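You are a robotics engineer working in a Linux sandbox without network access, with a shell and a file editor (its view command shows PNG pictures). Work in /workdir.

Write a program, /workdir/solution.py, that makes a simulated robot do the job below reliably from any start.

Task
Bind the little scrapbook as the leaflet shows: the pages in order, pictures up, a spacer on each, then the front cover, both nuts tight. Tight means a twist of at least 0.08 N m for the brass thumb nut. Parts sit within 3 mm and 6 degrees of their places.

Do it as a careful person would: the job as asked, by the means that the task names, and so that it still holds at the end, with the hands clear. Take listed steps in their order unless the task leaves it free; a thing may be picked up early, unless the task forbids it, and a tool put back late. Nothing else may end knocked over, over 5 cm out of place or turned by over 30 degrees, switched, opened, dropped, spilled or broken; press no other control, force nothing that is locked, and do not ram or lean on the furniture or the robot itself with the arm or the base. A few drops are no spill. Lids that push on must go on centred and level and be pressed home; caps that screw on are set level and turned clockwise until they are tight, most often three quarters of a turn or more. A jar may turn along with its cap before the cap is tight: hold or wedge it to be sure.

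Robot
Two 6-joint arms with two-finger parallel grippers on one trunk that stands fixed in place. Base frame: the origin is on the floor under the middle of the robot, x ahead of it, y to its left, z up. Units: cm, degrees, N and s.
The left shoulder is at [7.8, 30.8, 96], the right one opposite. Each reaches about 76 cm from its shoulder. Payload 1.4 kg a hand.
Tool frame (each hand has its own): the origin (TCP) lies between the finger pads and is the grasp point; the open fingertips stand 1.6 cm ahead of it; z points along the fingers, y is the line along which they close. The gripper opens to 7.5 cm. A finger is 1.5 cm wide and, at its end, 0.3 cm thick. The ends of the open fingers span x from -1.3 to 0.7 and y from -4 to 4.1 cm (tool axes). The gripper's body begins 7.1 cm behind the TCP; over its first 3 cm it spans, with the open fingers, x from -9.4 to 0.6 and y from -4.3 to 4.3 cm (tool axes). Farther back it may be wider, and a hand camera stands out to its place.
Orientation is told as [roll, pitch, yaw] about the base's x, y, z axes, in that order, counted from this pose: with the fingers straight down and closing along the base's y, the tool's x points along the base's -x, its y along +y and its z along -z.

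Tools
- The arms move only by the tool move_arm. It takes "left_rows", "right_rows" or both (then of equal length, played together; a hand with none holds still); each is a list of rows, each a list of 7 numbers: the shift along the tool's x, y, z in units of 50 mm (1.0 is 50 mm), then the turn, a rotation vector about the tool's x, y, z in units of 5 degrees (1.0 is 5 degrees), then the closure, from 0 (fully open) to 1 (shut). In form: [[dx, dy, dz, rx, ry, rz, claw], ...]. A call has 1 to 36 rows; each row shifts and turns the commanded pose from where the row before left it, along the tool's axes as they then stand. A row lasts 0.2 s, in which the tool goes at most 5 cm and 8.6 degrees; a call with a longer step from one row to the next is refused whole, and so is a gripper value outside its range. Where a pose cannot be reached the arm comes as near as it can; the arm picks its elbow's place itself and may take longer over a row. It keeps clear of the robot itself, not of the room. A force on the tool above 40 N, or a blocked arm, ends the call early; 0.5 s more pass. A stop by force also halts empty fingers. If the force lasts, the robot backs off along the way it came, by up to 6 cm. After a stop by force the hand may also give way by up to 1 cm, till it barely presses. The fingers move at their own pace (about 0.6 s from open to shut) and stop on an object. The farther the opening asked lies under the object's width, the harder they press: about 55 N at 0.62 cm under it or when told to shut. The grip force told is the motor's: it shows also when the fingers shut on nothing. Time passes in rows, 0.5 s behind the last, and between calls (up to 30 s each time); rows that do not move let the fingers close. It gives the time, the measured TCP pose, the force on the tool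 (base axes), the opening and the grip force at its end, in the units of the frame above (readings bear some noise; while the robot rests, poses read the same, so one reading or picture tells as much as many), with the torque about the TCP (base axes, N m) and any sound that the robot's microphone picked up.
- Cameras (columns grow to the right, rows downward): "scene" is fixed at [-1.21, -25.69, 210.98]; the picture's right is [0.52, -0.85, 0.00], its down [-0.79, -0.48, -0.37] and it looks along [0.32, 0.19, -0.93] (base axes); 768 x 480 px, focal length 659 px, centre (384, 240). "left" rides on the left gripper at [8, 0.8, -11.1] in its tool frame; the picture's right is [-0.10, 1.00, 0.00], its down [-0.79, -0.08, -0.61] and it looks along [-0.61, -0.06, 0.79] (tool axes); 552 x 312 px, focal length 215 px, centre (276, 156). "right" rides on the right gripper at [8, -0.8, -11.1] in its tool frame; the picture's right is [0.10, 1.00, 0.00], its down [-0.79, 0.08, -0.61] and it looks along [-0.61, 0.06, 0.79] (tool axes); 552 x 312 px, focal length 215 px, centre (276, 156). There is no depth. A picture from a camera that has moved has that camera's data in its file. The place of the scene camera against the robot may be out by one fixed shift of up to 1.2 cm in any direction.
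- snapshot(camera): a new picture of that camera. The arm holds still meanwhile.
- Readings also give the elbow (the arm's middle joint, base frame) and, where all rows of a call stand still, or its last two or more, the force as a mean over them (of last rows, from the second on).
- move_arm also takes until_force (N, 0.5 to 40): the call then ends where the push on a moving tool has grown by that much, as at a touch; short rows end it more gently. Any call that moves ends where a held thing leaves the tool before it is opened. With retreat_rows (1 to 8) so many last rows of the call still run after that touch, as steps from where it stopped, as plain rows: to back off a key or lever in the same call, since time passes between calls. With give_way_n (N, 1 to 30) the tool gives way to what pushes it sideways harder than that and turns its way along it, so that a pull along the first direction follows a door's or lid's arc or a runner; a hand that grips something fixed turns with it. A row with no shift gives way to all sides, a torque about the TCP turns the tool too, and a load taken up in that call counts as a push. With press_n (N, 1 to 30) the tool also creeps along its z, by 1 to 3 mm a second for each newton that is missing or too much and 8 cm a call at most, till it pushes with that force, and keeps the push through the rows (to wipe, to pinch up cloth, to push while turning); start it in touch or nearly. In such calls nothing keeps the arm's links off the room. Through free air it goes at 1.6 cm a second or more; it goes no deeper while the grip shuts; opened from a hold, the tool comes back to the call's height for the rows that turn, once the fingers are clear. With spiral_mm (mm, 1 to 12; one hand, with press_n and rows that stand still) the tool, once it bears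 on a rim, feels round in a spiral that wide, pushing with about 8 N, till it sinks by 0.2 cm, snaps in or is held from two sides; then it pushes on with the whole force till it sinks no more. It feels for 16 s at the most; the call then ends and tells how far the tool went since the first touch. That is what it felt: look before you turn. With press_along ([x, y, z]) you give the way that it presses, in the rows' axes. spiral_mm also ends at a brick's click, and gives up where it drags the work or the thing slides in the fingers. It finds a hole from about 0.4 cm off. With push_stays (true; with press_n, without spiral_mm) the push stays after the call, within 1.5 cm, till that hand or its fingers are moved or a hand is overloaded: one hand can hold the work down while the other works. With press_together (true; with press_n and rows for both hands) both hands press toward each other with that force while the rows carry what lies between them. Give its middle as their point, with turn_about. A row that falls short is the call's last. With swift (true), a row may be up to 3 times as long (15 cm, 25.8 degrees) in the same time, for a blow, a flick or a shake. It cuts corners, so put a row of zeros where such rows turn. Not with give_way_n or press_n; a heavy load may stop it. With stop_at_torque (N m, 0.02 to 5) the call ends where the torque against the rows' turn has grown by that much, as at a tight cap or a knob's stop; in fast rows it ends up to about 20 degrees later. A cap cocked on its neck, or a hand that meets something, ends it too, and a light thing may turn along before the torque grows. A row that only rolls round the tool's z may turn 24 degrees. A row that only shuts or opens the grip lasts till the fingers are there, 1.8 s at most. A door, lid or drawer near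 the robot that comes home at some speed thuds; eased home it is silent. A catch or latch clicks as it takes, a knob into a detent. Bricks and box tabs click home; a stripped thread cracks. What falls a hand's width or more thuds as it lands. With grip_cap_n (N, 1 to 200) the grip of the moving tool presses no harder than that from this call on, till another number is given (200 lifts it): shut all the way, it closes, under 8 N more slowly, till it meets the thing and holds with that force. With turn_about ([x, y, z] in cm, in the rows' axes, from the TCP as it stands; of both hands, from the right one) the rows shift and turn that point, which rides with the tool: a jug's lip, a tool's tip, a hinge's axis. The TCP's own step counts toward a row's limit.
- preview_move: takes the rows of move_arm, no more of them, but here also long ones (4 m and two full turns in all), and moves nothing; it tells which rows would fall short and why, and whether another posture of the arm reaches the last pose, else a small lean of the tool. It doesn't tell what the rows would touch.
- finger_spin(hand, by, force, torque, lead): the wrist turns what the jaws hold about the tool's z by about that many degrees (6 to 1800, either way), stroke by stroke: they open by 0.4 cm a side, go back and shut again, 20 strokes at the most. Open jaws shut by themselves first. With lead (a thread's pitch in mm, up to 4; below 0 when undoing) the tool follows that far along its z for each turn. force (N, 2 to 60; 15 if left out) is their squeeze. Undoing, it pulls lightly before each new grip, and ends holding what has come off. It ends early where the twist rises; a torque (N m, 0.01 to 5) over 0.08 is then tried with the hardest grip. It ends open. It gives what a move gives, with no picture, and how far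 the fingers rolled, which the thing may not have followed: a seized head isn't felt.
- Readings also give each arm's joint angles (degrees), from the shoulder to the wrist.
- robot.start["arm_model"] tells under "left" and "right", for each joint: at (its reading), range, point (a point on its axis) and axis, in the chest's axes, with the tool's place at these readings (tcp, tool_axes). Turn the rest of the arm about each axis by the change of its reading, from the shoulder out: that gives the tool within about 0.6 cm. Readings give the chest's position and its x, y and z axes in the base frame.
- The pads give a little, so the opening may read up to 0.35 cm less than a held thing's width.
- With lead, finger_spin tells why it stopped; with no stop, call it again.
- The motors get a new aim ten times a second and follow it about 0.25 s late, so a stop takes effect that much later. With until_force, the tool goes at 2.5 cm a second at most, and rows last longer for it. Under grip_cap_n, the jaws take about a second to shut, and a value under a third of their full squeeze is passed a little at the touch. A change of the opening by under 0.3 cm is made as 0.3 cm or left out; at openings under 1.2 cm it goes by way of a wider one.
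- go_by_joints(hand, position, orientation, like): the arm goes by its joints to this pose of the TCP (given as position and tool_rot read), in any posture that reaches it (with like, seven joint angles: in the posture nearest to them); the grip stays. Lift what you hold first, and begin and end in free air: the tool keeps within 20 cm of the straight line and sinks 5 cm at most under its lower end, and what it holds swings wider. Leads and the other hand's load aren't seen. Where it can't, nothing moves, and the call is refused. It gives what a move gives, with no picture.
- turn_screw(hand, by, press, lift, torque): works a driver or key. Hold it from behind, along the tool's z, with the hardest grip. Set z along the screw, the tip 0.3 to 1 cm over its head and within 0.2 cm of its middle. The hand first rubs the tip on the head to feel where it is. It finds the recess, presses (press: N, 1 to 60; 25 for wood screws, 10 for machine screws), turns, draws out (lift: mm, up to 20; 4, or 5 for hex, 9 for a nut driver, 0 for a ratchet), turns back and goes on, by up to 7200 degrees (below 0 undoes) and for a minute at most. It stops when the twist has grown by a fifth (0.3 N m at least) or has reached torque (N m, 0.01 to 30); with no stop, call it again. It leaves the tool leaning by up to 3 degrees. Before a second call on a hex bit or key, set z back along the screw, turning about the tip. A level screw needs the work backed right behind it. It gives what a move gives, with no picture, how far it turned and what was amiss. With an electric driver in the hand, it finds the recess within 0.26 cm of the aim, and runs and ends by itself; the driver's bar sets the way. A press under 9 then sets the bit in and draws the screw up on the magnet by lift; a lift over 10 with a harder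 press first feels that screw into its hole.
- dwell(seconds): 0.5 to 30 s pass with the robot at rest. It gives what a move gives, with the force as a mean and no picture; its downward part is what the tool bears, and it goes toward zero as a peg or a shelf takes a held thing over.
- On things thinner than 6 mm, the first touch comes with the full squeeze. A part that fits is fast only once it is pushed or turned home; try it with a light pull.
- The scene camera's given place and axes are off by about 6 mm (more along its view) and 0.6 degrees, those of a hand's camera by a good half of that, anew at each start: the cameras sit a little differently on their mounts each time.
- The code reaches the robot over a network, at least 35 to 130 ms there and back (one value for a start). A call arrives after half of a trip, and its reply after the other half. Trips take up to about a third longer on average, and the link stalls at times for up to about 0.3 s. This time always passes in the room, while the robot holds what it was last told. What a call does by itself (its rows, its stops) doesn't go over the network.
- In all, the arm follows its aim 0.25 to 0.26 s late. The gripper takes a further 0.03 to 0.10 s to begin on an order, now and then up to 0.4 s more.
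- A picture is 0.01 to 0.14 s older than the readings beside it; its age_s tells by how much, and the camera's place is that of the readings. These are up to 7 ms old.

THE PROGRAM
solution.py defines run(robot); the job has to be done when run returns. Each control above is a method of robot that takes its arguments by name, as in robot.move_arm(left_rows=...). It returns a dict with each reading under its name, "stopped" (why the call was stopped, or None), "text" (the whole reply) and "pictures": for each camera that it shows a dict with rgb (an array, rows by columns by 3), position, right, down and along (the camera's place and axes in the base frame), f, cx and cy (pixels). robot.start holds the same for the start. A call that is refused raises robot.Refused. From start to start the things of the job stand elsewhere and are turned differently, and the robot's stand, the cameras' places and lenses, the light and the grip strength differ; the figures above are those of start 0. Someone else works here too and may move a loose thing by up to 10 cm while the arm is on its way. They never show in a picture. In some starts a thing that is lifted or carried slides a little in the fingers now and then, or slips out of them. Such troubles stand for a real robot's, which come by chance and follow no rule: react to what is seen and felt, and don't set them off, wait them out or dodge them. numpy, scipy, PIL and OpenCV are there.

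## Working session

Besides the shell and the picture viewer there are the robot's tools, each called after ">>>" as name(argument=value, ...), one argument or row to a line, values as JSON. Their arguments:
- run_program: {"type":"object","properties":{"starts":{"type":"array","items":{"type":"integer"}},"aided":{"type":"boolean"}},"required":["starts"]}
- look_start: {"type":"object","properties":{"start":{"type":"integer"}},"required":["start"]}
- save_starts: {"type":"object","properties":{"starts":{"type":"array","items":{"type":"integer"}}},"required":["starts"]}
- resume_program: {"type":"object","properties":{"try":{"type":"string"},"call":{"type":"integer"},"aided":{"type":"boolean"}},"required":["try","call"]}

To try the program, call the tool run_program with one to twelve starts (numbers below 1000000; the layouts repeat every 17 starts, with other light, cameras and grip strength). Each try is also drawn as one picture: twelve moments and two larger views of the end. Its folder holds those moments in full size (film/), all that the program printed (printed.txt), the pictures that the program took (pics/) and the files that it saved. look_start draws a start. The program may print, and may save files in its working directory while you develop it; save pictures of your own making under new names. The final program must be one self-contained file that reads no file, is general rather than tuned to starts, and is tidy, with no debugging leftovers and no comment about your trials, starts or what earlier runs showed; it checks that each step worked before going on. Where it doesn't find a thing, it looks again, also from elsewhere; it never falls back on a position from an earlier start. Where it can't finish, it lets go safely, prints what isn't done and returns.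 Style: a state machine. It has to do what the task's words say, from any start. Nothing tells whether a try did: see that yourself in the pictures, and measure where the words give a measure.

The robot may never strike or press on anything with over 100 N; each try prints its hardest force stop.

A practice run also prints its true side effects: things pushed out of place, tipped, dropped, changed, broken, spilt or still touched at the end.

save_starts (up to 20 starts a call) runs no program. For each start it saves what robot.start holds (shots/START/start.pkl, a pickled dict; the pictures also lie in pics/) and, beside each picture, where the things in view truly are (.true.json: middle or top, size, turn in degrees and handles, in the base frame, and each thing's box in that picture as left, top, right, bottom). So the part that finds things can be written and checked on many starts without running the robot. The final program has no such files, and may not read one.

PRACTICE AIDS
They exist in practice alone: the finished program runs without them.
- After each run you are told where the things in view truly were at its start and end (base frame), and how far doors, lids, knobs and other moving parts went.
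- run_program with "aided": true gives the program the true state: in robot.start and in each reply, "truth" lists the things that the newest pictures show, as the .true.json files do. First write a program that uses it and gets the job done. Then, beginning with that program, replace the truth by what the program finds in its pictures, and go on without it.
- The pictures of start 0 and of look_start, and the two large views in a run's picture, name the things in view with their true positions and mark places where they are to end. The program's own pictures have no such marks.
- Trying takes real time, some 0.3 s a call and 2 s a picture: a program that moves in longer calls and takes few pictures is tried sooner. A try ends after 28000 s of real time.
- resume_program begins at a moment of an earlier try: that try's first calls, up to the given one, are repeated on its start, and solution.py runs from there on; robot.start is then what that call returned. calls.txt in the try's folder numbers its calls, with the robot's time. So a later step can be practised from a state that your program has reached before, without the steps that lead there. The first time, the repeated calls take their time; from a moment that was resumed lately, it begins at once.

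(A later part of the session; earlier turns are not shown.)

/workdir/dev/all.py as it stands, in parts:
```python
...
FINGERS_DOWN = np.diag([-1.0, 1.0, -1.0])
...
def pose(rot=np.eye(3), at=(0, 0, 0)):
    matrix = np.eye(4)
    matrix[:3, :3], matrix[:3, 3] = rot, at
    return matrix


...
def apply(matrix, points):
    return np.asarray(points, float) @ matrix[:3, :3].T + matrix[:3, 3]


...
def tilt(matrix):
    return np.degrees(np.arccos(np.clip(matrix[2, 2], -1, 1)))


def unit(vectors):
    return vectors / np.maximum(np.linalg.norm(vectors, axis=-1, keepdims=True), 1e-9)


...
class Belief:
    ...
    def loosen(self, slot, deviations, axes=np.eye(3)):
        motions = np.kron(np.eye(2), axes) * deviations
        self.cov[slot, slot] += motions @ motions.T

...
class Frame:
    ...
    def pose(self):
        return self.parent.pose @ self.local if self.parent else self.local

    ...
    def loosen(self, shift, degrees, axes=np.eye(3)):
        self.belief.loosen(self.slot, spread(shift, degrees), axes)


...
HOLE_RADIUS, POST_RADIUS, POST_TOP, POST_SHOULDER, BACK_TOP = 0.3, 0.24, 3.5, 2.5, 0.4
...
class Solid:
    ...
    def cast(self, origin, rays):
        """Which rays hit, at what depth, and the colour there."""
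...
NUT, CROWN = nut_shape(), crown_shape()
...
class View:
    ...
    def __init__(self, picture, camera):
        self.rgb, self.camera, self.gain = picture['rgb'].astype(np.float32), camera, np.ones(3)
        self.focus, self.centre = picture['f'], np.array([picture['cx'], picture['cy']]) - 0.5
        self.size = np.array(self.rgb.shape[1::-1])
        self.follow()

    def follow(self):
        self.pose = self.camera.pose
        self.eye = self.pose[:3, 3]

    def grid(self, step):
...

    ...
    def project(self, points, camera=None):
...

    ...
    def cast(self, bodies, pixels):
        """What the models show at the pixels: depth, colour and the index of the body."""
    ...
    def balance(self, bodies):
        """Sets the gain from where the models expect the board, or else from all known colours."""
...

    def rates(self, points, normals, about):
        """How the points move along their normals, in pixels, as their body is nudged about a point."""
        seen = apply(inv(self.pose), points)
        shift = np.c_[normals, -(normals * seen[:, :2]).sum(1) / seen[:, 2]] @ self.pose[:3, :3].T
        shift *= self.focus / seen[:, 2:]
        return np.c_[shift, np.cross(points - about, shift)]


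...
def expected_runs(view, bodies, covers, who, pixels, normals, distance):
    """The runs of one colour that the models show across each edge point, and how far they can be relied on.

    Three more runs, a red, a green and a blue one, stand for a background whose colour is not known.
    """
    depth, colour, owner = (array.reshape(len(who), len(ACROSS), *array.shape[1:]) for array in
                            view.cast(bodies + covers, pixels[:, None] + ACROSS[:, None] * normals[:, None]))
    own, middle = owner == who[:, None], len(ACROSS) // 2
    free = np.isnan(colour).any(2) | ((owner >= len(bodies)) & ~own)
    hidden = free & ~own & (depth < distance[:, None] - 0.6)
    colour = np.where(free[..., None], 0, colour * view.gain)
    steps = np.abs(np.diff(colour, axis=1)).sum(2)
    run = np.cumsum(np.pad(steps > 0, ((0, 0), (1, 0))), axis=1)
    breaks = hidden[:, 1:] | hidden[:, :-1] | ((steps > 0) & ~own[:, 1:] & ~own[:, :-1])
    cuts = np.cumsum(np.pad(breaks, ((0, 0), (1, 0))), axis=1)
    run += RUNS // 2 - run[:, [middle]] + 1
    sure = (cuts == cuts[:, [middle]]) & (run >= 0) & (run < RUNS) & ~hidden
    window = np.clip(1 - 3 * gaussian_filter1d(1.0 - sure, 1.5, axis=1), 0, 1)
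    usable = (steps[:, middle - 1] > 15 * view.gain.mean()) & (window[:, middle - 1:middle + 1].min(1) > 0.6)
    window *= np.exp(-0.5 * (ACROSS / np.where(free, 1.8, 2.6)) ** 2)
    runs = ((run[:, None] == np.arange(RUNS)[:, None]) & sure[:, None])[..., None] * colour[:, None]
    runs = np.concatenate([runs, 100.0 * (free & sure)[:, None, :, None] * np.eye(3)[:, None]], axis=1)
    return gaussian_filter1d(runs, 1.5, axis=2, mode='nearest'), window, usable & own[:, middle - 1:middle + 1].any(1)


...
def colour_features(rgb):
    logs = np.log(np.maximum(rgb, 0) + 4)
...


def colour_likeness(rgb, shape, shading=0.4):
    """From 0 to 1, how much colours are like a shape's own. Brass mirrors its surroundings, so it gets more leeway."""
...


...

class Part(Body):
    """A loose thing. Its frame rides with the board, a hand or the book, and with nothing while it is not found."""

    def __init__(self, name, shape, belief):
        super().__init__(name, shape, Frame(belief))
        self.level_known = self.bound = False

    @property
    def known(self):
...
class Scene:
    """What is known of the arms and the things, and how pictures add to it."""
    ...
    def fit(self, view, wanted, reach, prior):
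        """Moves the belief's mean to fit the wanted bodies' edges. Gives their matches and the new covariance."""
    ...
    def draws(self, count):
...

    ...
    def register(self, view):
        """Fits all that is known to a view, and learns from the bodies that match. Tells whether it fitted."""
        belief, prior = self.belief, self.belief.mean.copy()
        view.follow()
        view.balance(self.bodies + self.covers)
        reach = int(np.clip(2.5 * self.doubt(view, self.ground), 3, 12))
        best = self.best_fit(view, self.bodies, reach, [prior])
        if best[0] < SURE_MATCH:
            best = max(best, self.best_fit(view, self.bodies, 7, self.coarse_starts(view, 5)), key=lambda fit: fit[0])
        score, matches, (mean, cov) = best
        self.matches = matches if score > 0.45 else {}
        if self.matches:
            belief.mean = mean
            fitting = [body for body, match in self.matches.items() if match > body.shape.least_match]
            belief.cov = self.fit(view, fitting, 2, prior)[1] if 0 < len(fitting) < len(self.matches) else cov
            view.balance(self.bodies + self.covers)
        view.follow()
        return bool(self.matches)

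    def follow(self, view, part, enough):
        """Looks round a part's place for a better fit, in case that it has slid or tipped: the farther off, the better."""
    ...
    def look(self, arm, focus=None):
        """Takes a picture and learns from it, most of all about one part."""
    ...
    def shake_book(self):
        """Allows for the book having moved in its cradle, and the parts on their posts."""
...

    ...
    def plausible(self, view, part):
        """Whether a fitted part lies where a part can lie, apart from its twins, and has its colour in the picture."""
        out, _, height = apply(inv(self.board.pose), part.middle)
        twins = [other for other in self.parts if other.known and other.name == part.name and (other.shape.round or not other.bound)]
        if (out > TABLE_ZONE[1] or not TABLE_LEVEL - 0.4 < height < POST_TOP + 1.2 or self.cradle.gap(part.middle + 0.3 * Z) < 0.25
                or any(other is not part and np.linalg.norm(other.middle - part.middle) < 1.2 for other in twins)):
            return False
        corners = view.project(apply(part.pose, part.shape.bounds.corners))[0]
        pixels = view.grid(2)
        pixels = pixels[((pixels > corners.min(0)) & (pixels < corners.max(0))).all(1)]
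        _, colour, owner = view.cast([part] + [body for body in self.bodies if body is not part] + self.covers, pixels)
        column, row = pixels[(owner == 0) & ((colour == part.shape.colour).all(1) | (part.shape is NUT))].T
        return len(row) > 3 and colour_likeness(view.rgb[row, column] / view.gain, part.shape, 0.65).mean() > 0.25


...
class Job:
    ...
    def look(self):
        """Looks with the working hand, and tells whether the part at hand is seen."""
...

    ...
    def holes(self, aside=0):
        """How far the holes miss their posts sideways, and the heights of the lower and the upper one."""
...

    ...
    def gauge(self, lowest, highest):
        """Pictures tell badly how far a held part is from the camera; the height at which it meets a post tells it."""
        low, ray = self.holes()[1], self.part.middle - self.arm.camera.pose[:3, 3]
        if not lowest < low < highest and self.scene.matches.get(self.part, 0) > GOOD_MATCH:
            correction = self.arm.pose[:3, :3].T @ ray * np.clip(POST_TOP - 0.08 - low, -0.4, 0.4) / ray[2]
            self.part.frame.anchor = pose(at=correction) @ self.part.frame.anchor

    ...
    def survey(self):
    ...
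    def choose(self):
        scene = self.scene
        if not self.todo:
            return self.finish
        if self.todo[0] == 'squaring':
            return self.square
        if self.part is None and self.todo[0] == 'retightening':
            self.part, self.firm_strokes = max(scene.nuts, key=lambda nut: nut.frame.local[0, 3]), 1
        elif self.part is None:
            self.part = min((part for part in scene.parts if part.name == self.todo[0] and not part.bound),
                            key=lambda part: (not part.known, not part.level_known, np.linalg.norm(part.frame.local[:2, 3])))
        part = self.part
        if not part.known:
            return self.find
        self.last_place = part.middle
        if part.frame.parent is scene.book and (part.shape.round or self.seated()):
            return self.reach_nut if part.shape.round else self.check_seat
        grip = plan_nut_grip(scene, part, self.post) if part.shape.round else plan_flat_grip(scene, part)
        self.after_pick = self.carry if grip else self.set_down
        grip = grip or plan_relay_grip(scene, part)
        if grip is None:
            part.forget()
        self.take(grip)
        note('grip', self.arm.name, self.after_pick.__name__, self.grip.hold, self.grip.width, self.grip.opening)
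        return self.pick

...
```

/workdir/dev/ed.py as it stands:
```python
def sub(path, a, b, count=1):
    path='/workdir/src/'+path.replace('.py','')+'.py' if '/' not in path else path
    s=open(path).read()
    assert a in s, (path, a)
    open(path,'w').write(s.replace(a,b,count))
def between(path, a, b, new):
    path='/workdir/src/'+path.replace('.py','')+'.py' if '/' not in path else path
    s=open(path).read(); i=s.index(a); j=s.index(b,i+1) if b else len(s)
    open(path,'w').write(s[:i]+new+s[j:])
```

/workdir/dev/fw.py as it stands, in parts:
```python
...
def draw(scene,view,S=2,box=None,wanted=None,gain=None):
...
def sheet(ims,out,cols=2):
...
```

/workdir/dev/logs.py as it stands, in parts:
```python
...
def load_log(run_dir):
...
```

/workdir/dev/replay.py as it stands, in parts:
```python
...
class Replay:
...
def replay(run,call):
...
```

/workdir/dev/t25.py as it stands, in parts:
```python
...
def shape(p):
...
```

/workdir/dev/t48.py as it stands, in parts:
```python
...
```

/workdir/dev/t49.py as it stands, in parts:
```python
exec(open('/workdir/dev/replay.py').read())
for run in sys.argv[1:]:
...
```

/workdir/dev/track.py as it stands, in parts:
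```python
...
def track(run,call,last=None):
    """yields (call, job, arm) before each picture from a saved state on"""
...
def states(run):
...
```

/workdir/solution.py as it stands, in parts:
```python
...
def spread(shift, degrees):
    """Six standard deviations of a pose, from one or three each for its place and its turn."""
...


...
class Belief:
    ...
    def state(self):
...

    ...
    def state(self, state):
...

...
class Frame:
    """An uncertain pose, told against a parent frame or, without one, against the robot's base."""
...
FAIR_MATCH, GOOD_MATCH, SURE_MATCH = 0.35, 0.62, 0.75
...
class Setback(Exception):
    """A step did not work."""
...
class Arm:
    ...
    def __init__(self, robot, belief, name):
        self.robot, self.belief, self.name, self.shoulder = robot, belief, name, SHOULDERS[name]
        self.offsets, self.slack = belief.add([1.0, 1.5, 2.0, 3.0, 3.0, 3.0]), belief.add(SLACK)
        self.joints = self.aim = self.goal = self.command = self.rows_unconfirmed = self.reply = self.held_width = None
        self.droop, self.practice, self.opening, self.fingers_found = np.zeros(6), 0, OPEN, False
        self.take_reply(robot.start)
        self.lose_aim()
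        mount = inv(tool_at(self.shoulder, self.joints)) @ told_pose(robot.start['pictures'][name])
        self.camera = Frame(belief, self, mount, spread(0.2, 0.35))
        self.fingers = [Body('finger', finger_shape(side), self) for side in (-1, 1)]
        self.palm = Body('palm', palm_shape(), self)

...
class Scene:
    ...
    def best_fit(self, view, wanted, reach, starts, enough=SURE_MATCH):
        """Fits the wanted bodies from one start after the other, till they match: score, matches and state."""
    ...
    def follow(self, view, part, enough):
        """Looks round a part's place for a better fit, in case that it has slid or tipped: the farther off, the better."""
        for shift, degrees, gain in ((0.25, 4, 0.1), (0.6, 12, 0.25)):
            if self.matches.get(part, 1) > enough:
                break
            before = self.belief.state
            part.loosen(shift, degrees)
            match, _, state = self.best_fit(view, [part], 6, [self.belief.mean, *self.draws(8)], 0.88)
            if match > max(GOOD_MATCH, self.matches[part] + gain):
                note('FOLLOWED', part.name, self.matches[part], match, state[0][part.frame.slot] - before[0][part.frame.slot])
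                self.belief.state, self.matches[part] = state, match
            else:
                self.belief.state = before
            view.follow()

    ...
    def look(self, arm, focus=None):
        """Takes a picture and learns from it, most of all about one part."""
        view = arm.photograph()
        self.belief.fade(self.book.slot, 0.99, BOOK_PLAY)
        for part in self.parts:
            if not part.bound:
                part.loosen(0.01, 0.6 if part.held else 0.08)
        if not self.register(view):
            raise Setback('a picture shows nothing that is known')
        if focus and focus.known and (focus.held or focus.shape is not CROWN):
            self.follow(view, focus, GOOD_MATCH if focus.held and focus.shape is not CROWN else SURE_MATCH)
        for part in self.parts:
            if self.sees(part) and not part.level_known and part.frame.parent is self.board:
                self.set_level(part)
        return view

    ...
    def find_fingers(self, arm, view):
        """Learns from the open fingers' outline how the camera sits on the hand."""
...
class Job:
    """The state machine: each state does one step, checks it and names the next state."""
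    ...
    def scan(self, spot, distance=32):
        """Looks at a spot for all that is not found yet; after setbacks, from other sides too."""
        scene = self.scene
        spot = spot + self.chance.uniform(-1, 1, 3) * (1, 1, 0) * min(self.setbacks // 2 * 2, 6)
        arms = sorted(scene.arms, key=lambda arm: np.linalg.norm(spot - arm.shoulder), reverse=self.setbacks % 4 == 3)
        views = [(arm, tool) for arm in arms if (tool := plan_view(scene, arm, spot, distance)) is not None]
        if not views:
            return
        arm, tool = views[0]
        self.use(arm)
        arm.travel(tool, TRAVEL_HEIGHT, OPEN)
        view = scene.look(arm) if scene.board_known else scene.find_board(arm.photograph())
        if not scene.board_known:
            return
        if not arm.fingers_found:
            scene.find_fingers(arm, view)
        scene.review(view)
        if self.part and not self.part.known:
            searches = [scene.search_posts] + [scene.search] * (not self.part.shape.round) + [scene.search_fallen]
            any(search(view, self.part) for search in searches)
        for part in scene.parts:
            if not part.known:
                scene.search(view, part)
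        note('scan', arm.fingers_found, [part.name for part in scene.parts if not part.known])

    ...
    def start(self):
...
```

View /workdir/v/a.png

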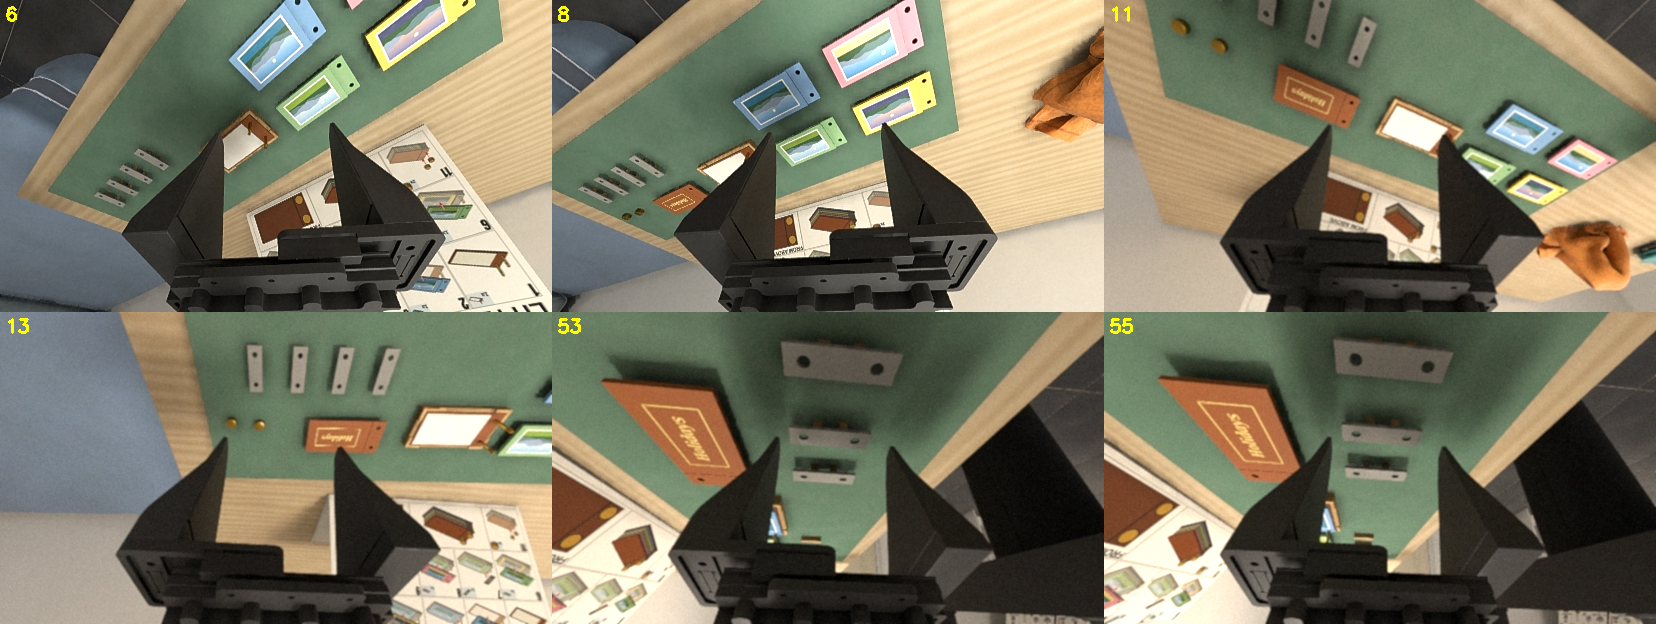

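```bash
cd /workdir; cat > dev/t50.py <<'EOF'
"""finger fits from several starts, in the pictures of the survey"""
exec(open('/workdir/dev/replay.py').read())
def ff(self, arm, view):
    before=self.belief.state;out=[]
    m,cov=self.fit(view, arm.fingers+[self.ground],6,before[0]);out.append(f"old {[round(float(m.get(f,0)),2) for f in arm.fingers]} {self.belief.mean[arm.camera.slot][:3]}")
    self.belief.state=before;arm.camera.loosen(.28,.3);st=self.belief.state;res=[]
    for s in [st[0],*self.draws(10)]:
        self.belief.mean=s;m,cov=self.fit(view,arm.fingers,6,st[0]);res.append((min(m.get(f,0) for f in arm.fingers),self.belief.mean[arm.camera.slot]*(1,1,1,57,57,57),self.belief.state))
    print(run[-2:],arm.name[0],out[0],'new',np.array([r[0] for r in res]).round(1),max(res,key=lambda r:r[0])[1])
    if os.environ.get('DRAW'):
        self.belief.state=max(res,key=lambda r:r[0])[2];ims.append(draw(self,view,3,(170,110,390,260),arm.fingers))
    self.belief.state=before;view.follow()
Scene.find_fingers=ff;ims=[]
for run in sys.argv[1:]:
    S=states(run);job,r=replay(run,S[1][0])
    try: job.survey()
    except End: print('end')
if ims: sheet(ims,'/workdir/v/a.png',3)
EOF
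DRAW=1 python3 dev/t50.py 029_start200022 029_start200029 031_start200031
```

```text
22 r old [0.73, 0.76] [-0.33 -0.02  0.49] new [0.8 0.2 0.8 0.8 0.1 0.3 0.8 0.2 0.8 0.2 0.8] [-0.34 -0.01  0.55  0.11 -0.06 -0.02]
22 l old [0.15, 0.92] [-0.35  0.   -0.1 ] new [0.2 0.1 0.1 0.6 0.1 0.6 0.1 0.6 0.2 0.7 0.1] [-0.67  0.12  0.56 -0.18 -0.34  0.19]
22 r old [0.89, 0.8] [-0.33 -0.02  0.48] new [0.8 0.8 0.2 0.6 0.8 0.8 0.1 0.8 0.8 0.2 0.1] [-0.32 -0.04  0.55 -0.14 -0.03  0.14]
22 r old [0.84, 0.79] [-0.3  -0.01  0.49] new [0.8 0.1 0.1 0.1 0.8 0.8 0.  0.8 0.8 0.1 0.1] [-0.31 -0.01  0.55  0.13 -0.32 -0.05]
29 l old [0.57, 0.97] [ 0.19  0.16 -0.23] new [0.7 0.  0.1 0.6 0.1 0.6 0.6 0.6 0.1 0.6 0.7] [ 0.27  0.18 -0.4   0.02 -0.21 -0.01]
29 l old [0.84, 0.95] [ 0.29  0.13 -0.42] new [0.8 0.8 0.8 0.8 0.3 0.8 0.8 0.8 0.2 0.8 0.1] [ 0.31  0.14 -0.37  0.2  -0.27 -0.27]
29 r old [0.44, 0.19] [-0.18 -0.07  0.35] new [0.3 0.3 0.2 0.3 0.3 0.1 0.2 0.1 0.4 0.2 0.4] [-0.28  0.03 -0.36 -0.06 -0.42 -0.04]
29 r old [0.56, 0.08] [0.16 0.03 0.06] new [0.1 0.1 0.  0.1 0.1 0.1 0.1 0.1 0.8 0.1 0.2] [-0.78 -0.16  0.58 -0.01 -0.41  0.1 ]
31 l old [0.83, 0.86] [-0.19  0.09 -0.03] new [0.8 0.8 0.8 0.8 0.1 0.1 0.8 0.8 0.8 0.8 0.8] [-0.18  0.12 -0.01  0.03 -0.18  0.1 ]
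31 l old [0.86, 0.97] [-0.17  0.08 -0.01] new [0.8 0.9 0.9 0.9 0.1 0.8 0.8 0.5 0.1 0.8 0.8] [-0.16  0.09  0.04 -0.11 -0.21  0.09]
31 r old [0.11, 0.08] [ 0.16 -0.02  0.03] new [0.2 0.8 0.1 0.8 0.1 0.1 0.1 0.1 0.2 0.8 0.1] [-0.11 -0.47  0.27  0.04 -0.07  0.29]
31 r old [0.86, 0.22] [ 0.16 -0.31  0.03] new [0.3 0.1 0.7 0.1 0.7 0.2 0.7 0.2 0.1 0.1 0.7] [-0.05 -0.43  0.26  0.52 -0.15 -0.12]
```

View /workdir/v/a.png

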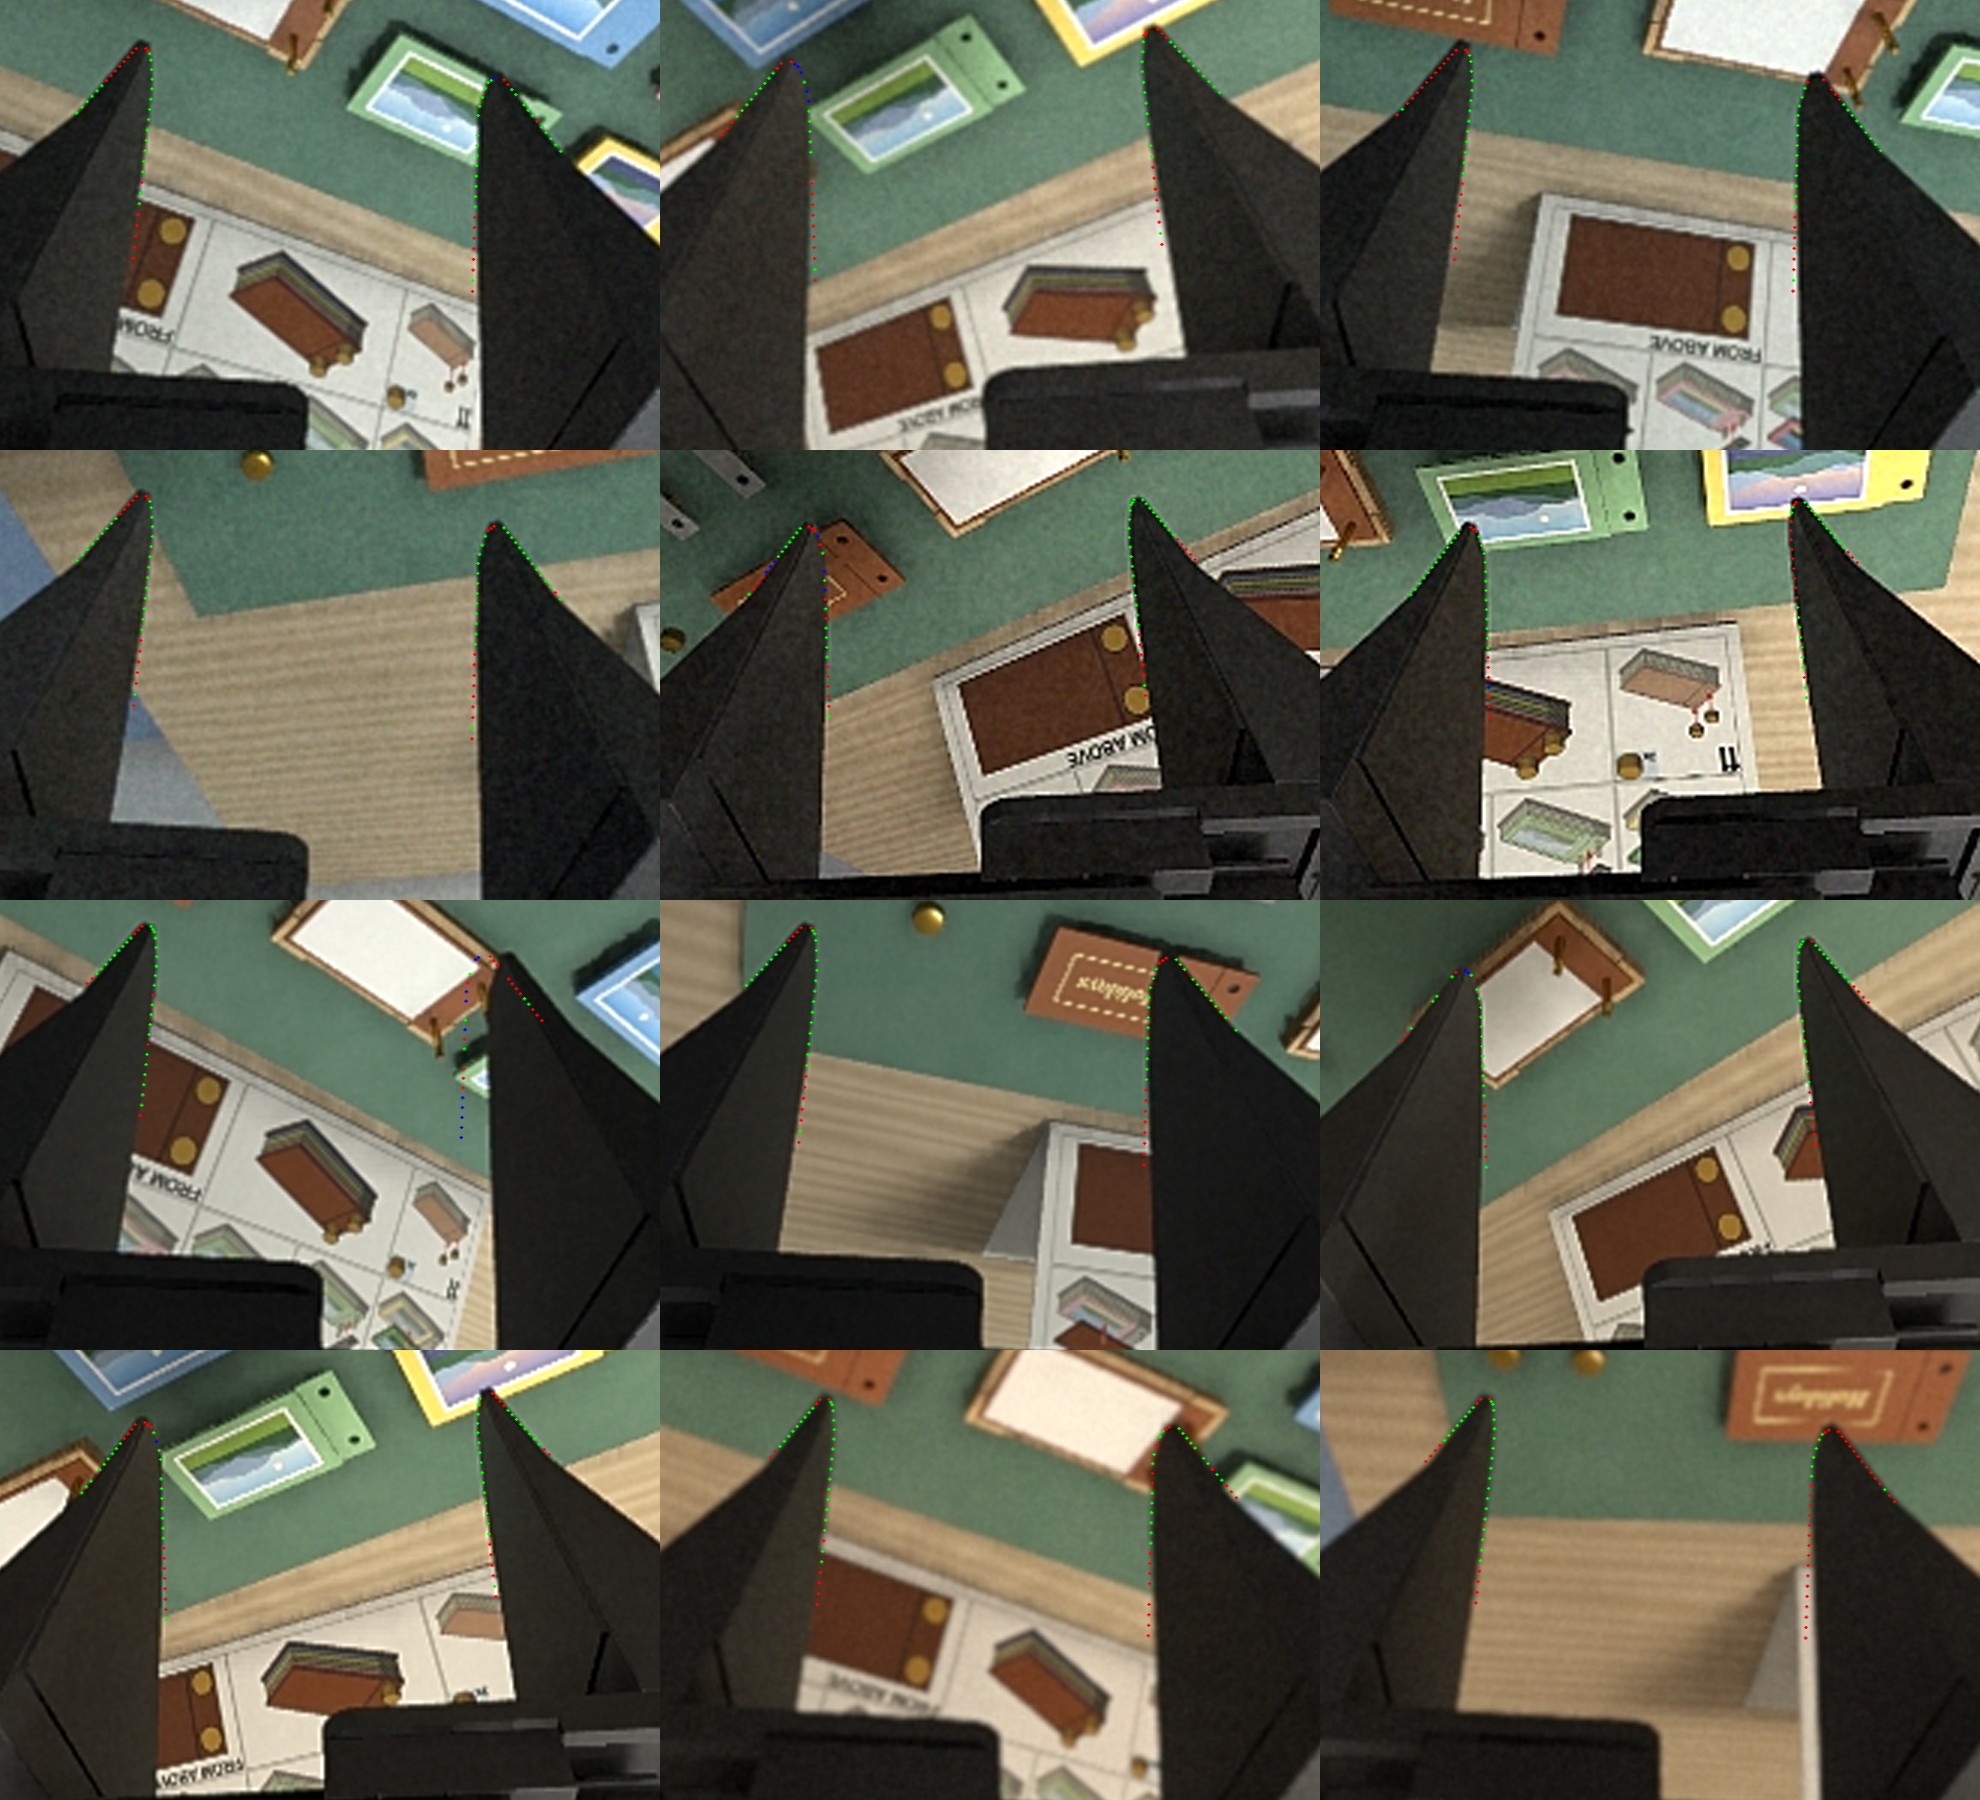

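```bash
cd /workdir; python3 - <<'EOF'
exec(open('/workdir/dev/ed.py').read())
sub('e_arm','''        self.camera = Frame(belief, self, mount, spread(0.2, 0.35))
''','''        self.camera = Frame(belief, self, mount, spread(0.22, 0.35))
        self.camera.loosen(0.45 * Z, 0, mount[:3, :3])
''')
sub('f_scene','''        before = self.belief.state
        matches, cov = self.fit(view, arm.fingers + [self.ground], 6, before[0])
        arm.fingers_found = min(matches.get(finger, 0) for finger in arm.fingers) > GOOD_MATCH
        self.belief.state = (self.belief.mean, cov) if arm.fingers_found else before
        view.follow()
''','''        _, matches, state = self.best_fit(view, arm.fingers, 8, [self.belief.mean, *self.draws(60)], 0.82)
        arm.fingers_found = min(matches.get(finger, 0) for finger in arm.fingers) > GOOD_MATCH
        note('fingers', arm.name, *matches.values(), state[0][arm.camera.slot])
        if arm.fingers_found:
            self.belief.state = state
            view.follow()
''')
sub('f_scene','''            raise Setback('a picture shows nothing that is known')
''','''            raise Setback('a picture shows nothing that is known')
        if arm.opening and not arm.fingers_found:
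            self.find_fingers(arm, view)
''')
sub('h_job','''        if not arm.fingers_found:
            scene.find_fingers(arm, view)
''','')
EOF
cat > dev/t50.py <<'EOF'
"""replays the start and the survey from scratch"""
exec(open('/workdir/dev/replay.py').read())
def note(*w):
    if w[0]=='fingers': ev.append(f"{w[1][0]} {np.array(w[2:-1]).round(2)} {w[-1][:3]} {time.time()-t0:.0f}s")
for run in sys.argv[1:]:
    log=load_log('/workdir/runs/'+run);r=Replay(log,0);r.start=log[0]['res'];ev=[];t0=time.time()
    job=Job(r)
    try: job.start();job.survey()
    except End: ev.append('end')
    except Setback as s: ev.append(str(s))
    print(run[:3],run[-6:],' | '.join(ev),[p.name for p in job.scene.parts if not p.known],flush=True)
EOF
grep -L "^RESUME" runs/02[2-9]*/solution.py runs/03*/solution.py | cut -d/ -f2 | grep -v -E "^02[78]" > /tmp/rl; cat /tmp/rl | wc -l; export OMP_NUM_THREADS=1 OPENBLAS_NUM_THREADS=1; time (cat /tmp/rl | xargs -P2 -n 4 python3 dev/t50.py 2>&1 | cut -c1-200)
```

```text
26
022 102017 end ['blue page', 'yellow page', 'green page', 'pink page', 'front cover', 'spacer', 'spacer', 'spacer', 'spacer', 'nut', 'nut']
024 tart24 l [0.84 0.87] [-0.5  -0.03  0.65] 8s | r [0.95 0.77] [-0.15 -0.18  0.73] 11s []
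022 119037 l [0.94 0.89] [ 0.2  -0.28 -0.51] 8s | r [0.89 0.78] [0.02 0.16 0.38] 10s []
024 start7 l [0.81 0.82] [-0.33 -0.14  0.54] 13s | r [0.89 0.82] [ 0.13 -0.06  0.35] 16s []
022 136061 l [0.81 0.84] [-0.03 -0.03 -0.01] 8s | r [0.89 0.77] [-0.39 -0.13  0.25] 11s []
025 tart41 l [0.81 0.92] [-0.46  0.22  0.07] 8s | r [0.95 0.75] [ 0.23 -0.05  0.06] 12s []
022 153080 l [0.84 1.  ] [ 0.35  0.11 -0.38] 9s | r [1.   0.77] [ 0.45  0.16 -0.54] 13s []
025 tart58 l [0.81 0.84] [ 0.03 -0.19  0.25] 8s | r [0.89 0.81] [-0.15 -0.09  0.41] 11s []
026 200025 l [0.83 0.97] [-0.21 -0.05  0.27] 9s | r [0.95 0.86] [ 0.21 -0.21 -0.23] 11s []
029 200022 l [0.69 0.89] [-0.72  0.11  0.61] 20s | r [0.89 0.83] [-0.36 -0.01  0.52] 23s []
026 200030 l [0.79 0.92] [ 0.23  0.45 -0.  ] 18s | r [0.89 0.75] [-0.59  0.11  0.77] 22s []
029 200023 l [0.78 0.92] [-0.45  0.14  0.24] 8s | r [0.86 0.91] [ 0.73  0.   -0.22] 11s []
026 200032 l [0.83 0.86] [-0.33 -0.21  0.58] 9s | r [0.92 0.84] [-0.22 -0.12  0.26] 13s []
029 200029 l [0.83 1.  ] [ 0.32  0.13 -0.49] 8s | r [0.95 0.71] [-0.78 -0.14  0.56] 12s []
026 200034 l [0.83 0.97] [-0.47 -0.11  0.27] 9s | r [0.97 0.8 ] [ 0.11  0.06 -0.13] 12s []
029 200032 l [0.77 0.92] [-0.33 -0.21  0.58] 9s | r [0.94 0.84] [-0.22 -0.11  0.27] 12s []
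031 200024 l [0.81 0.92] [-0.33 -0.05  0.33] 8s | r [0.97 0.94] [ 0.43  0.   -0.64] 10s []
030 200026 l [0.84 0.95] [0.22 0.21 0.08] 17s | r [0.86 0.85] [ 0.08 -0.22  0.16] 20s []
031 200027 l [0.89 0.86] [ 0.2  -0.25  0.11] 9s | r [0.97 0.89] [ 0.5   0.05 -0.53] 12s []
030 200028 l [0.89 0.92] [ 0.03 -0.08  0.35] 8s | r [0.73 0.86] [-0.05 -0.05  0.07] 16s []
031 200031 l [0.83 0.97] [-0.17  0.08 -0.  ] 9s | r [0.92 0.75] [-0.13 -0.44  0.28] 12s []
030 200034 l [0.83 0.97] [-0.47 -0.1   0.26] 9s | r [0.92 0.78] [ 0.1   0.06 -0.13] 13s []
030 200038 l [0.81 0.97] [ 0.59 -0.18 -0.32] 8s | r [0.84 0.81] [-0.16  0.2   0.23] 10s []
031 200033 l [0.76 0.89] [-0.06  0.02  0.09] 18s | r [0.84 0.81] [ 0.53  0.14 -0.  ] 22s []
031 200034 l [0.82 0.95] [-0.48 -0.09  0.26] 8s | r [0.92 0.81] [ 0.1   0.05 -0.14] 12s []
031 200035 l [0.82 0.86] [-0.46 -0.11  0.7 ] 19s | r [0.92 0.89] [-0.04  0.13  0.16] 23s []
real	3m37.513s
user	6m29.177s
sys	0m5.140s
```

```bash
cd /workdir; python3 - <<'EOF'
exec(open('/workdir/dev/ed.py').read())
sub('d_vision','''        self.size = np.array(self.rgb.shape[1::-1])
''','''        self.size, self.shades = np.array(self.rgb.shape[1::-1]), {}
''')
sub('d_vision','''    def rates(self''','''    def colours_on(self, body, bodies):
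        """The picture's colours, less the gain, where a body should show its own colour from among the others."""
        corners, pixels = self.project(apply(body.pose, body.shape.bounds.corners))[0], self.grid(2)
        pixels = pixels[((pixels > corners.min(0)) & (pixels < corners.max(0))).all(1)]
        _, colour, owner = self.cast([body] + [other for other in bodies if other is not body], pixels)
        column, row = pixels[(owner == 0) & ((colour == body.shape.colour).all(1) | (body.shape is NUT))].T
        return self.rgb[row, column] / self.gain

    def find_shade(self, body, bodies):
        """Notes how much darker or lighter than its model a body looks."""
        colours = self.colours_on(body, bodies)
        if len(colours) > 20:
            self.shades[body] = np.clip(np.median(colours.sum(1)) / body.shape.colour.sum(), 0.3, 1.5)

    def rates(self''')
sub('d_vision','''    colour = np.where(free[..., None], 0, colour * view.gain)
''','''    shades = np.array([view.shades.get(body, 1) for body in bodies + covers])
    colour = np.where(free[..., None], 0, colour * view.gain * shades[owner, None])
''')
sub('f_scene','''        corners = view.project(apply(part.pose, part.shape.bounds.corners))[0]
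        pixels = view.grid(2)
        pixels = pixels[((pixels > corners.min(0)) & (pixels < corners.max(0))).all(1)]
        _, colour, owner = view.cast([part] + [body for body in self.bodies if body is not part] + self.covers, pixels)
        column, row = pixels[(owner == 0) & ((colour == part.shape.colour).all(1) | (part.shape is NUT))].T
        return len(row) > 3 and colour_likeness(view.rgb[row, column] / view.gain, part.shape, 0.65).mean() > 0.25
''','''        return self.likeness(view, part) > 0.25

    def likeness(self, view, part):
        """From 0 to 1, how much the picture has a part's colour at the part's place."""
        colours = view.colours_on(part, self.bodies + self.covers)
        return colour_likeness(colours, part.shape, 0.65).mean() if len(colours) > 3 else 0
''')
sub('f_scene','''        view.balance(self.bodies + self.covers)
        reach = int''','''        view.balance(self.bodies + self.covers)
        for part in self.parts:
            if SHADED(part):
                view.find_shade(part, self.bodies + self.covers)
        reach = int''')
sub('f_scene','''class Part(Body):''','''SHADED = lambda part: part.held and not part.shape.round
class Part(Body):''')
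EOF
export OMP_NUM_THREADS=1 OPENBLAS_NUM_THREADS=1; R="031_start200031 031_start200024 031_start200027 031_start200033 031_start200034 031_start200035"; V=1 python3 dev/t48.py $R > /tmp/a & V=1 WANT='page|front' python3 dev/t48.py $R | tail -1; wait; cat /tmp/a;  PATCH='SHADED=lambda p:0' WANT='page|front' python3 dev/t48.py $R | tail -1
```

```text
mean [-0.   -0.03  0.03  0.03] sd [0.05 0.06 0.04 0.4 ] match [0.73 0.87 0.93 0.96]
31 61 [ 0.33 -0.03 -0.05  1.24] .66 .57
31 125 [ 0.33 -0.03 -0.05  0.48] .74 .62
31 134 [ 0.28  0.14 -0.16 -0.19] .77 .74 F.59>.69 .69 .62
31 147 [ 0.26  0.43 -0.02 -4.52] .78 .68 .70 .61 F.57>.83 .83 .76 .69
31 231 [ 0.16  0.04 -0.04 -0.07] F.17>.79 .79 .78 .73 .65
31 305 [ 0.2   0.05 -0.03  0.31] .81 .77 .74 .76 .74 .67
24 61 [-0.02 -0.02 -0.03  0.69] .87 .89 .82 .89 .83 .92 .88
24 131 [-0.03  0.04 -0.03  0.66] .75 .84 .80 .82 .90 .85 .85
24 214 [ 0.04  0.07 -0.04  0.84] .88 .91 .93 .90 .93 .91 .93
24 279 [ 0.03  0.06 -0.04 -0.08] .95 .85 .75 .82 .80 .81 .87
27 57 [-0.02 -0.03 -0.03  0.62] .88 .81 .84 .83 .84 .83 .83
27 121 [-0.05  0.   -0.01  0.78] .89 .86 .87 .75
27 181 [-0.03  0.01 -0.01  0.67] .90 .94 .93 .88
27 261 [ 0.05  0.01 -0.02  0.53] .88 .93 .92 .88 .94 .82 .94
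33 59 [-0.04  0.11  0.02 -0.14] .89 .94 .90 .94 .96 .93 .96
33 135 [0.02 0.08 0.02 0.49] .81 .88 .91 .90
33 203 [ 0.02 -0.05 -0.    0.55] .91 .96 .90 .93
33 275 [ 0.01 -0.   -0.01  0.2 ] .97 .91 .91 .86 .79
34 57 [-0.01 -0.04 -0.11  1.26] .80 .84 F.51>.65 .65 F.47>.78 .78 .78 .79 .85
34 124 [-0.03 -0.01 -0.01 -1.02] F.26>.89 .89 .85 .75
34 185 [ 0.08 -0.08  0.03 -0.76] .81 .74 .80 .82 .74 .69 .82
34 273 [ 0.04 -0.03  0.03 -0.39] .79 .90 .57 F.11>.84 .84 .77 .66 .70
35 65 [-0.08  0.04 -0.    0.4 ] .82 .78 .87 .77 .82 .91 .80
35 141 [ 0.05 -0.03  0.02  0.34] F.13>.80 .80 .91 .75 .88
35 199 [-0.04 -0.04  0.02  0.05] .84 .83 .85 .82 .89 .87 .93
35 272 [0.05 0.03 0.   0.25] .97 .99 .97 .94
mean [ 0.04  0.03 -0.02  0.06] sd [0.11 0.12 0.08 4.68] match [0.57 0.66 0.78 0.84]
mean [-0.   -0.03  0.03  0.01] sd [0.05 0.06 0.04 0.4 ] match [0.73 0.87 0.93 0.96]
```

```bash
cd /workdir; python3 - <<'EOF'
exec(open('/workdir/dev/ed.py').read())
sub('d_vision','''        self.size, self.shades = np.array(self.rgb.shape[1::-1]), {}
''','''        self.size = np.array(self.rgb.shape[1::-1])
''')
sub('d_vision','''    def find_shade(self, body, bodies):
        """Notes how much darker or lighter than its model a body looks."""
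        colours = self.colours_on(body, bodies)
        if len(colours) > 20:
            self.shades[body] = np.clip(np.median(colours.sum(1)) / body.shape.colour.sum(), 0.3, 1.5)

''','')
sub('d_vision','''    shades = np.array([view.shades.get(body, 1) for body in bodies + covers])
    colour = np.where(free[..., None], 0, colour * view.gain * shades[owner, None])
''','''    colour = np.where(free[..., None], 0, colour * view.gain)
''')
sub('f_scene','''        for part in self.parts:
            if SHADED(part):
                view.find_shade(part, self.bodies + self.covers)
''','')
sub('f_scene','''SHADED = lambda part: part.held and not part.shape.round
''','')
sub('h_job','''        low, ray = self.holes()[1], self.part.middle - self.arm.camera.pose[:3, 3]
        if not lowest < low < highest and self.scene.matches.get(self.part, 0) > GOOD_MATCH:
            correction = self.arm.pose[:3, :3].T @ ray * np.clip(POST_TOP - 0.08 - low, -0.4, 0.4) / ray[2]
''','''        low, ray = self.holes()[1], unit(self.part.middle - self.arm.camera.pose[:3, 3])
        if not lowest < low < highest and self.scene.matches.get(self.part, 0) > GOOD_MATCH:
            correction = self.arm.pose[:3, :3].T @ ray * np.clip((POST_TOP - 0.08 - low) / ray[2], -0.65, 0.65)
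''')
EOF
cat > dev/t51.py <<'EOF'
"""colour likeness at check_seat; leans at threading"""
exec(open('/workdir/dev/replay.py').read())
note=lambda *w:0
for run in sys.argv[1:]:
    S=states(run);out=[]
    for i,(k,s,nm) in enumerate(S):
        if s!='check_seat': continue
        for c,job,arm in track(run,k,k+1):
            sc=job.scene;sc.shake_book();view=sc.look(arm,job.part)
            out.append(f"{nm[0]}{sc.likeness(view,job.part):.2f}/{sc.matches.get(job.part,0):.2f}/{tilt(arm.pose@pose(FINGERS_DOWN)):.0f}{'' if S[i+1][1]=='choose' else 'X'}".replace('0.','.'))
    print(run[:3],run[-2:],' '.join(out),flush=True)
EOF
export OMP_NUM_THREADS=1 OPENBLAS_NUM_THREADS=1; grep -E "^0(26|29|3)" /tmp/rl | xargs -P2 -n 4 python3 dev/t51.py 2>&1 | cut -c1-200
```

```text
026 25 b.70/1.00/20 s.65/1.00/20 y.53/.95/20 s.03/.62/20X s.67/1.00/24 g.55/.94/20 s.62/.98/20 p.67/.98/20 s.67/.97/20 f.22/.92/19
029 22 b.50/1.00/7 s.35/.79/7 y.46/.94/31 s.42/.91/8 g.50/.95/31 s.49/.99/9 p.65/.92/30 s.37/.98/8 f.62/.94/4
029 23 b.62/.98/28 s.84/.94/33 y.60/.96/29 s.85/.94/33 g.66/.93/28 s.84/.87/34 p.62/.78/30X p.62/.89/35X p.54/.90/35 s.73/.79/21X s.57/.85/36 f.37/.95/24
026 30 b.73/1.00/25 s.79/.90/20 y.51/.96/34 s.75/.94/19 g.50/.87/39 s.71/.97/20 p.65/.95/34 s.67/.94/19 f.65/.94/4
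029 29 b.70/1.00/7 s.78/1.00/17 y.63/.99/8 s.65/.89/30 g.66/.97/6 s.90/.98/34 p.71/.96/7X p.72/.97/16 s.13/.90/35X s.71/.85/12 f.42/.98/38
029 32 b.69/.99/36 s.86/.96/32 y.64/.97/34 s.89/.98/37 g.63/.96/36 s.90/.98/35 p.74/.97/32 s.91/.98/35 f.71/.84/18
026 32 b.53/.73/40X b.34/.40/40X b.35/.41/44X b.86/.80/25X b.34/.28/31X b.43/.36/16X
030 26 b.75/1.00/27 s.71/.82/13 y.67/.99/25 s.66/.98/13 g.71/.93/24 s.24/.82/13 p.72/.98/24X p.71/.97/27 s.71/1.00/16 f.28/.92/11
026 34 b.72/1.00/8 s.80/1.00/16 y.66/.99/8 s.81/.83/13X s.86/.98/4 g.72/.98/8 s.15/.81/17 p.74/.99/9 s.61/1.00/17 f.40/.91/13
030 28 b.80/1.00/8 s.85/1.00/20 y.69/1.00/9 s.78/1.00/34 g.77/.96/9 s.75/.87/41 p.78/.99/8X p.77/.99/13 s.88/.94/38 f.44/1.00/38
031 24 b.66/.98/20 s.68/.98/16 y.62/.99/20 s.67/.97/19 g.65/.93/20 s.68/1.00/19 p.71/1.00/20 s.60/.94/13 f.28/.96/15
030 34 b.73/.99/7 s.86/1.00/13 y.60/.99/12 s.88/1.00/10 g.71/.96/9 s.87/.92/9 p.82/.93/3 s.48/.84/10 f.47/.93/13
031 27 b.67/.98/24 s.72/.98/20 y.62/.99/20 s.67/.92/20 g.69/.93/20 s.67/1.00/20 p.72/.89/21X p.71/.96/19 s.68/1.00/19 f.34/.95/13
030 38 b.64/1.00/8 s.69/1.00/26 y.60/.99/8 s.86/.96/29 g.64/.94/8 s.81/1.00/28 p.72/.99/9 s.83/.98/28 f.30/.87/37
031 34 b.75/1.00/9 s.69/.94/17 y.64/1.00/9 s.88/1.00/13 g.71/.89/9 s.58/.98/17 p.79/.98/5X p.77/.98/8 s.57/.98/17 f.40/.95/13
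031 35 b.48/.76/43 s.73/.98/24 y.58/.97/35 s.79/.97/25 g.48/.90/40 s.74/.95/24 p.71/.94/35 s.82/1.00/28 f.66/.94/12
031 31 b.75/.99/20 s.22/.78/54 y.55/.90/23 s.56/.73/53 g.66/.91/17 s.09/.93/21 p.71/.99/17 s.72/.94/21 f.21/.84/19
031 33 b.66/.99/31 s.79/.98/29 y.39/.86/36 s.79/.92/29 g.42/.85/44 s.79/.94/29 p.55/.93/37 s.83/.98/29 f.64/.91/8
```

```bash
cd /workdir; cat > dev/t52.py <<'EOF'
exec(open('/workdir/dev/replay.py').read())
note=lambda *w:0;ims=[]
for run,idx in [('026_start200025',3),('029_start200029',8),('026_start200034',6),('031_start200031',5),('030_start200026',5),('031_start200031',8),('031_start200031',1),('031_start200031',3),('031_start200024',1)]:
    k=[k for k,s,n in states(run) if s=='check_seat'][idx]
    for c,job,arm in track(run,k,k+1):
        sc=job.scene;sc.shake_book();view=sc.look(arm,job.part);col=view.colours_on(job.part,sc.bodies+sc.covers)
        print(run,c,len(col),np.median(col,0),view.gain,np.median(colour_features(col),0)-colour_features(job.part.shape.colour))
        ims.append(draw(sc,view,3,(180,40,380,180),[job.part]))
sheet(ims,'/workdir/v/a.png',3)
EOF
python3 dev/t52.py
```

```text
026_start200025 201 255 [58.42 57.64 53.73] [1.04 1.02 1.04] [-0.04 -0.02 -0.57]
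029_start200029 258 203 [39.95 28.88 30.2 ] [1.18 1.21 1.23] [ 0.31  0.07 -1.04]
026_start200034 256 262 [25.   29.85 20.58] [1.   0.99 0.97] [-0.2  -0.27 -1.31]
031_start200031 245 72 [35.98 42.91 29.87] [1.26 1.22 1.15] [-0.22 -0.3  -0.97]
030_start200026 211 303 [43.17 50.57 37.14] [0.93 0.93 0.92] [-0.22 -0.24 -0.81]
031_start200031 348 3269 [59.3  35.14 18.18] [1.26 1.22 1.15] [ 0.01 -0.15 -0.64]
031_start200031 87 9 [ 86.62 102.85 103.35] [1.24 1.18 1.11] [-0.22  0.07 -0.06]
031_start200031 185 7 [160.29 153.   124.92] [1.24 1.18 1.11] [-0.02 -0.14  0.33]
031_start200024 85 263 [63.14 61.12 57.92] [1.03 1.05 1.07] [-0.02 -0.01 -0.49]
```

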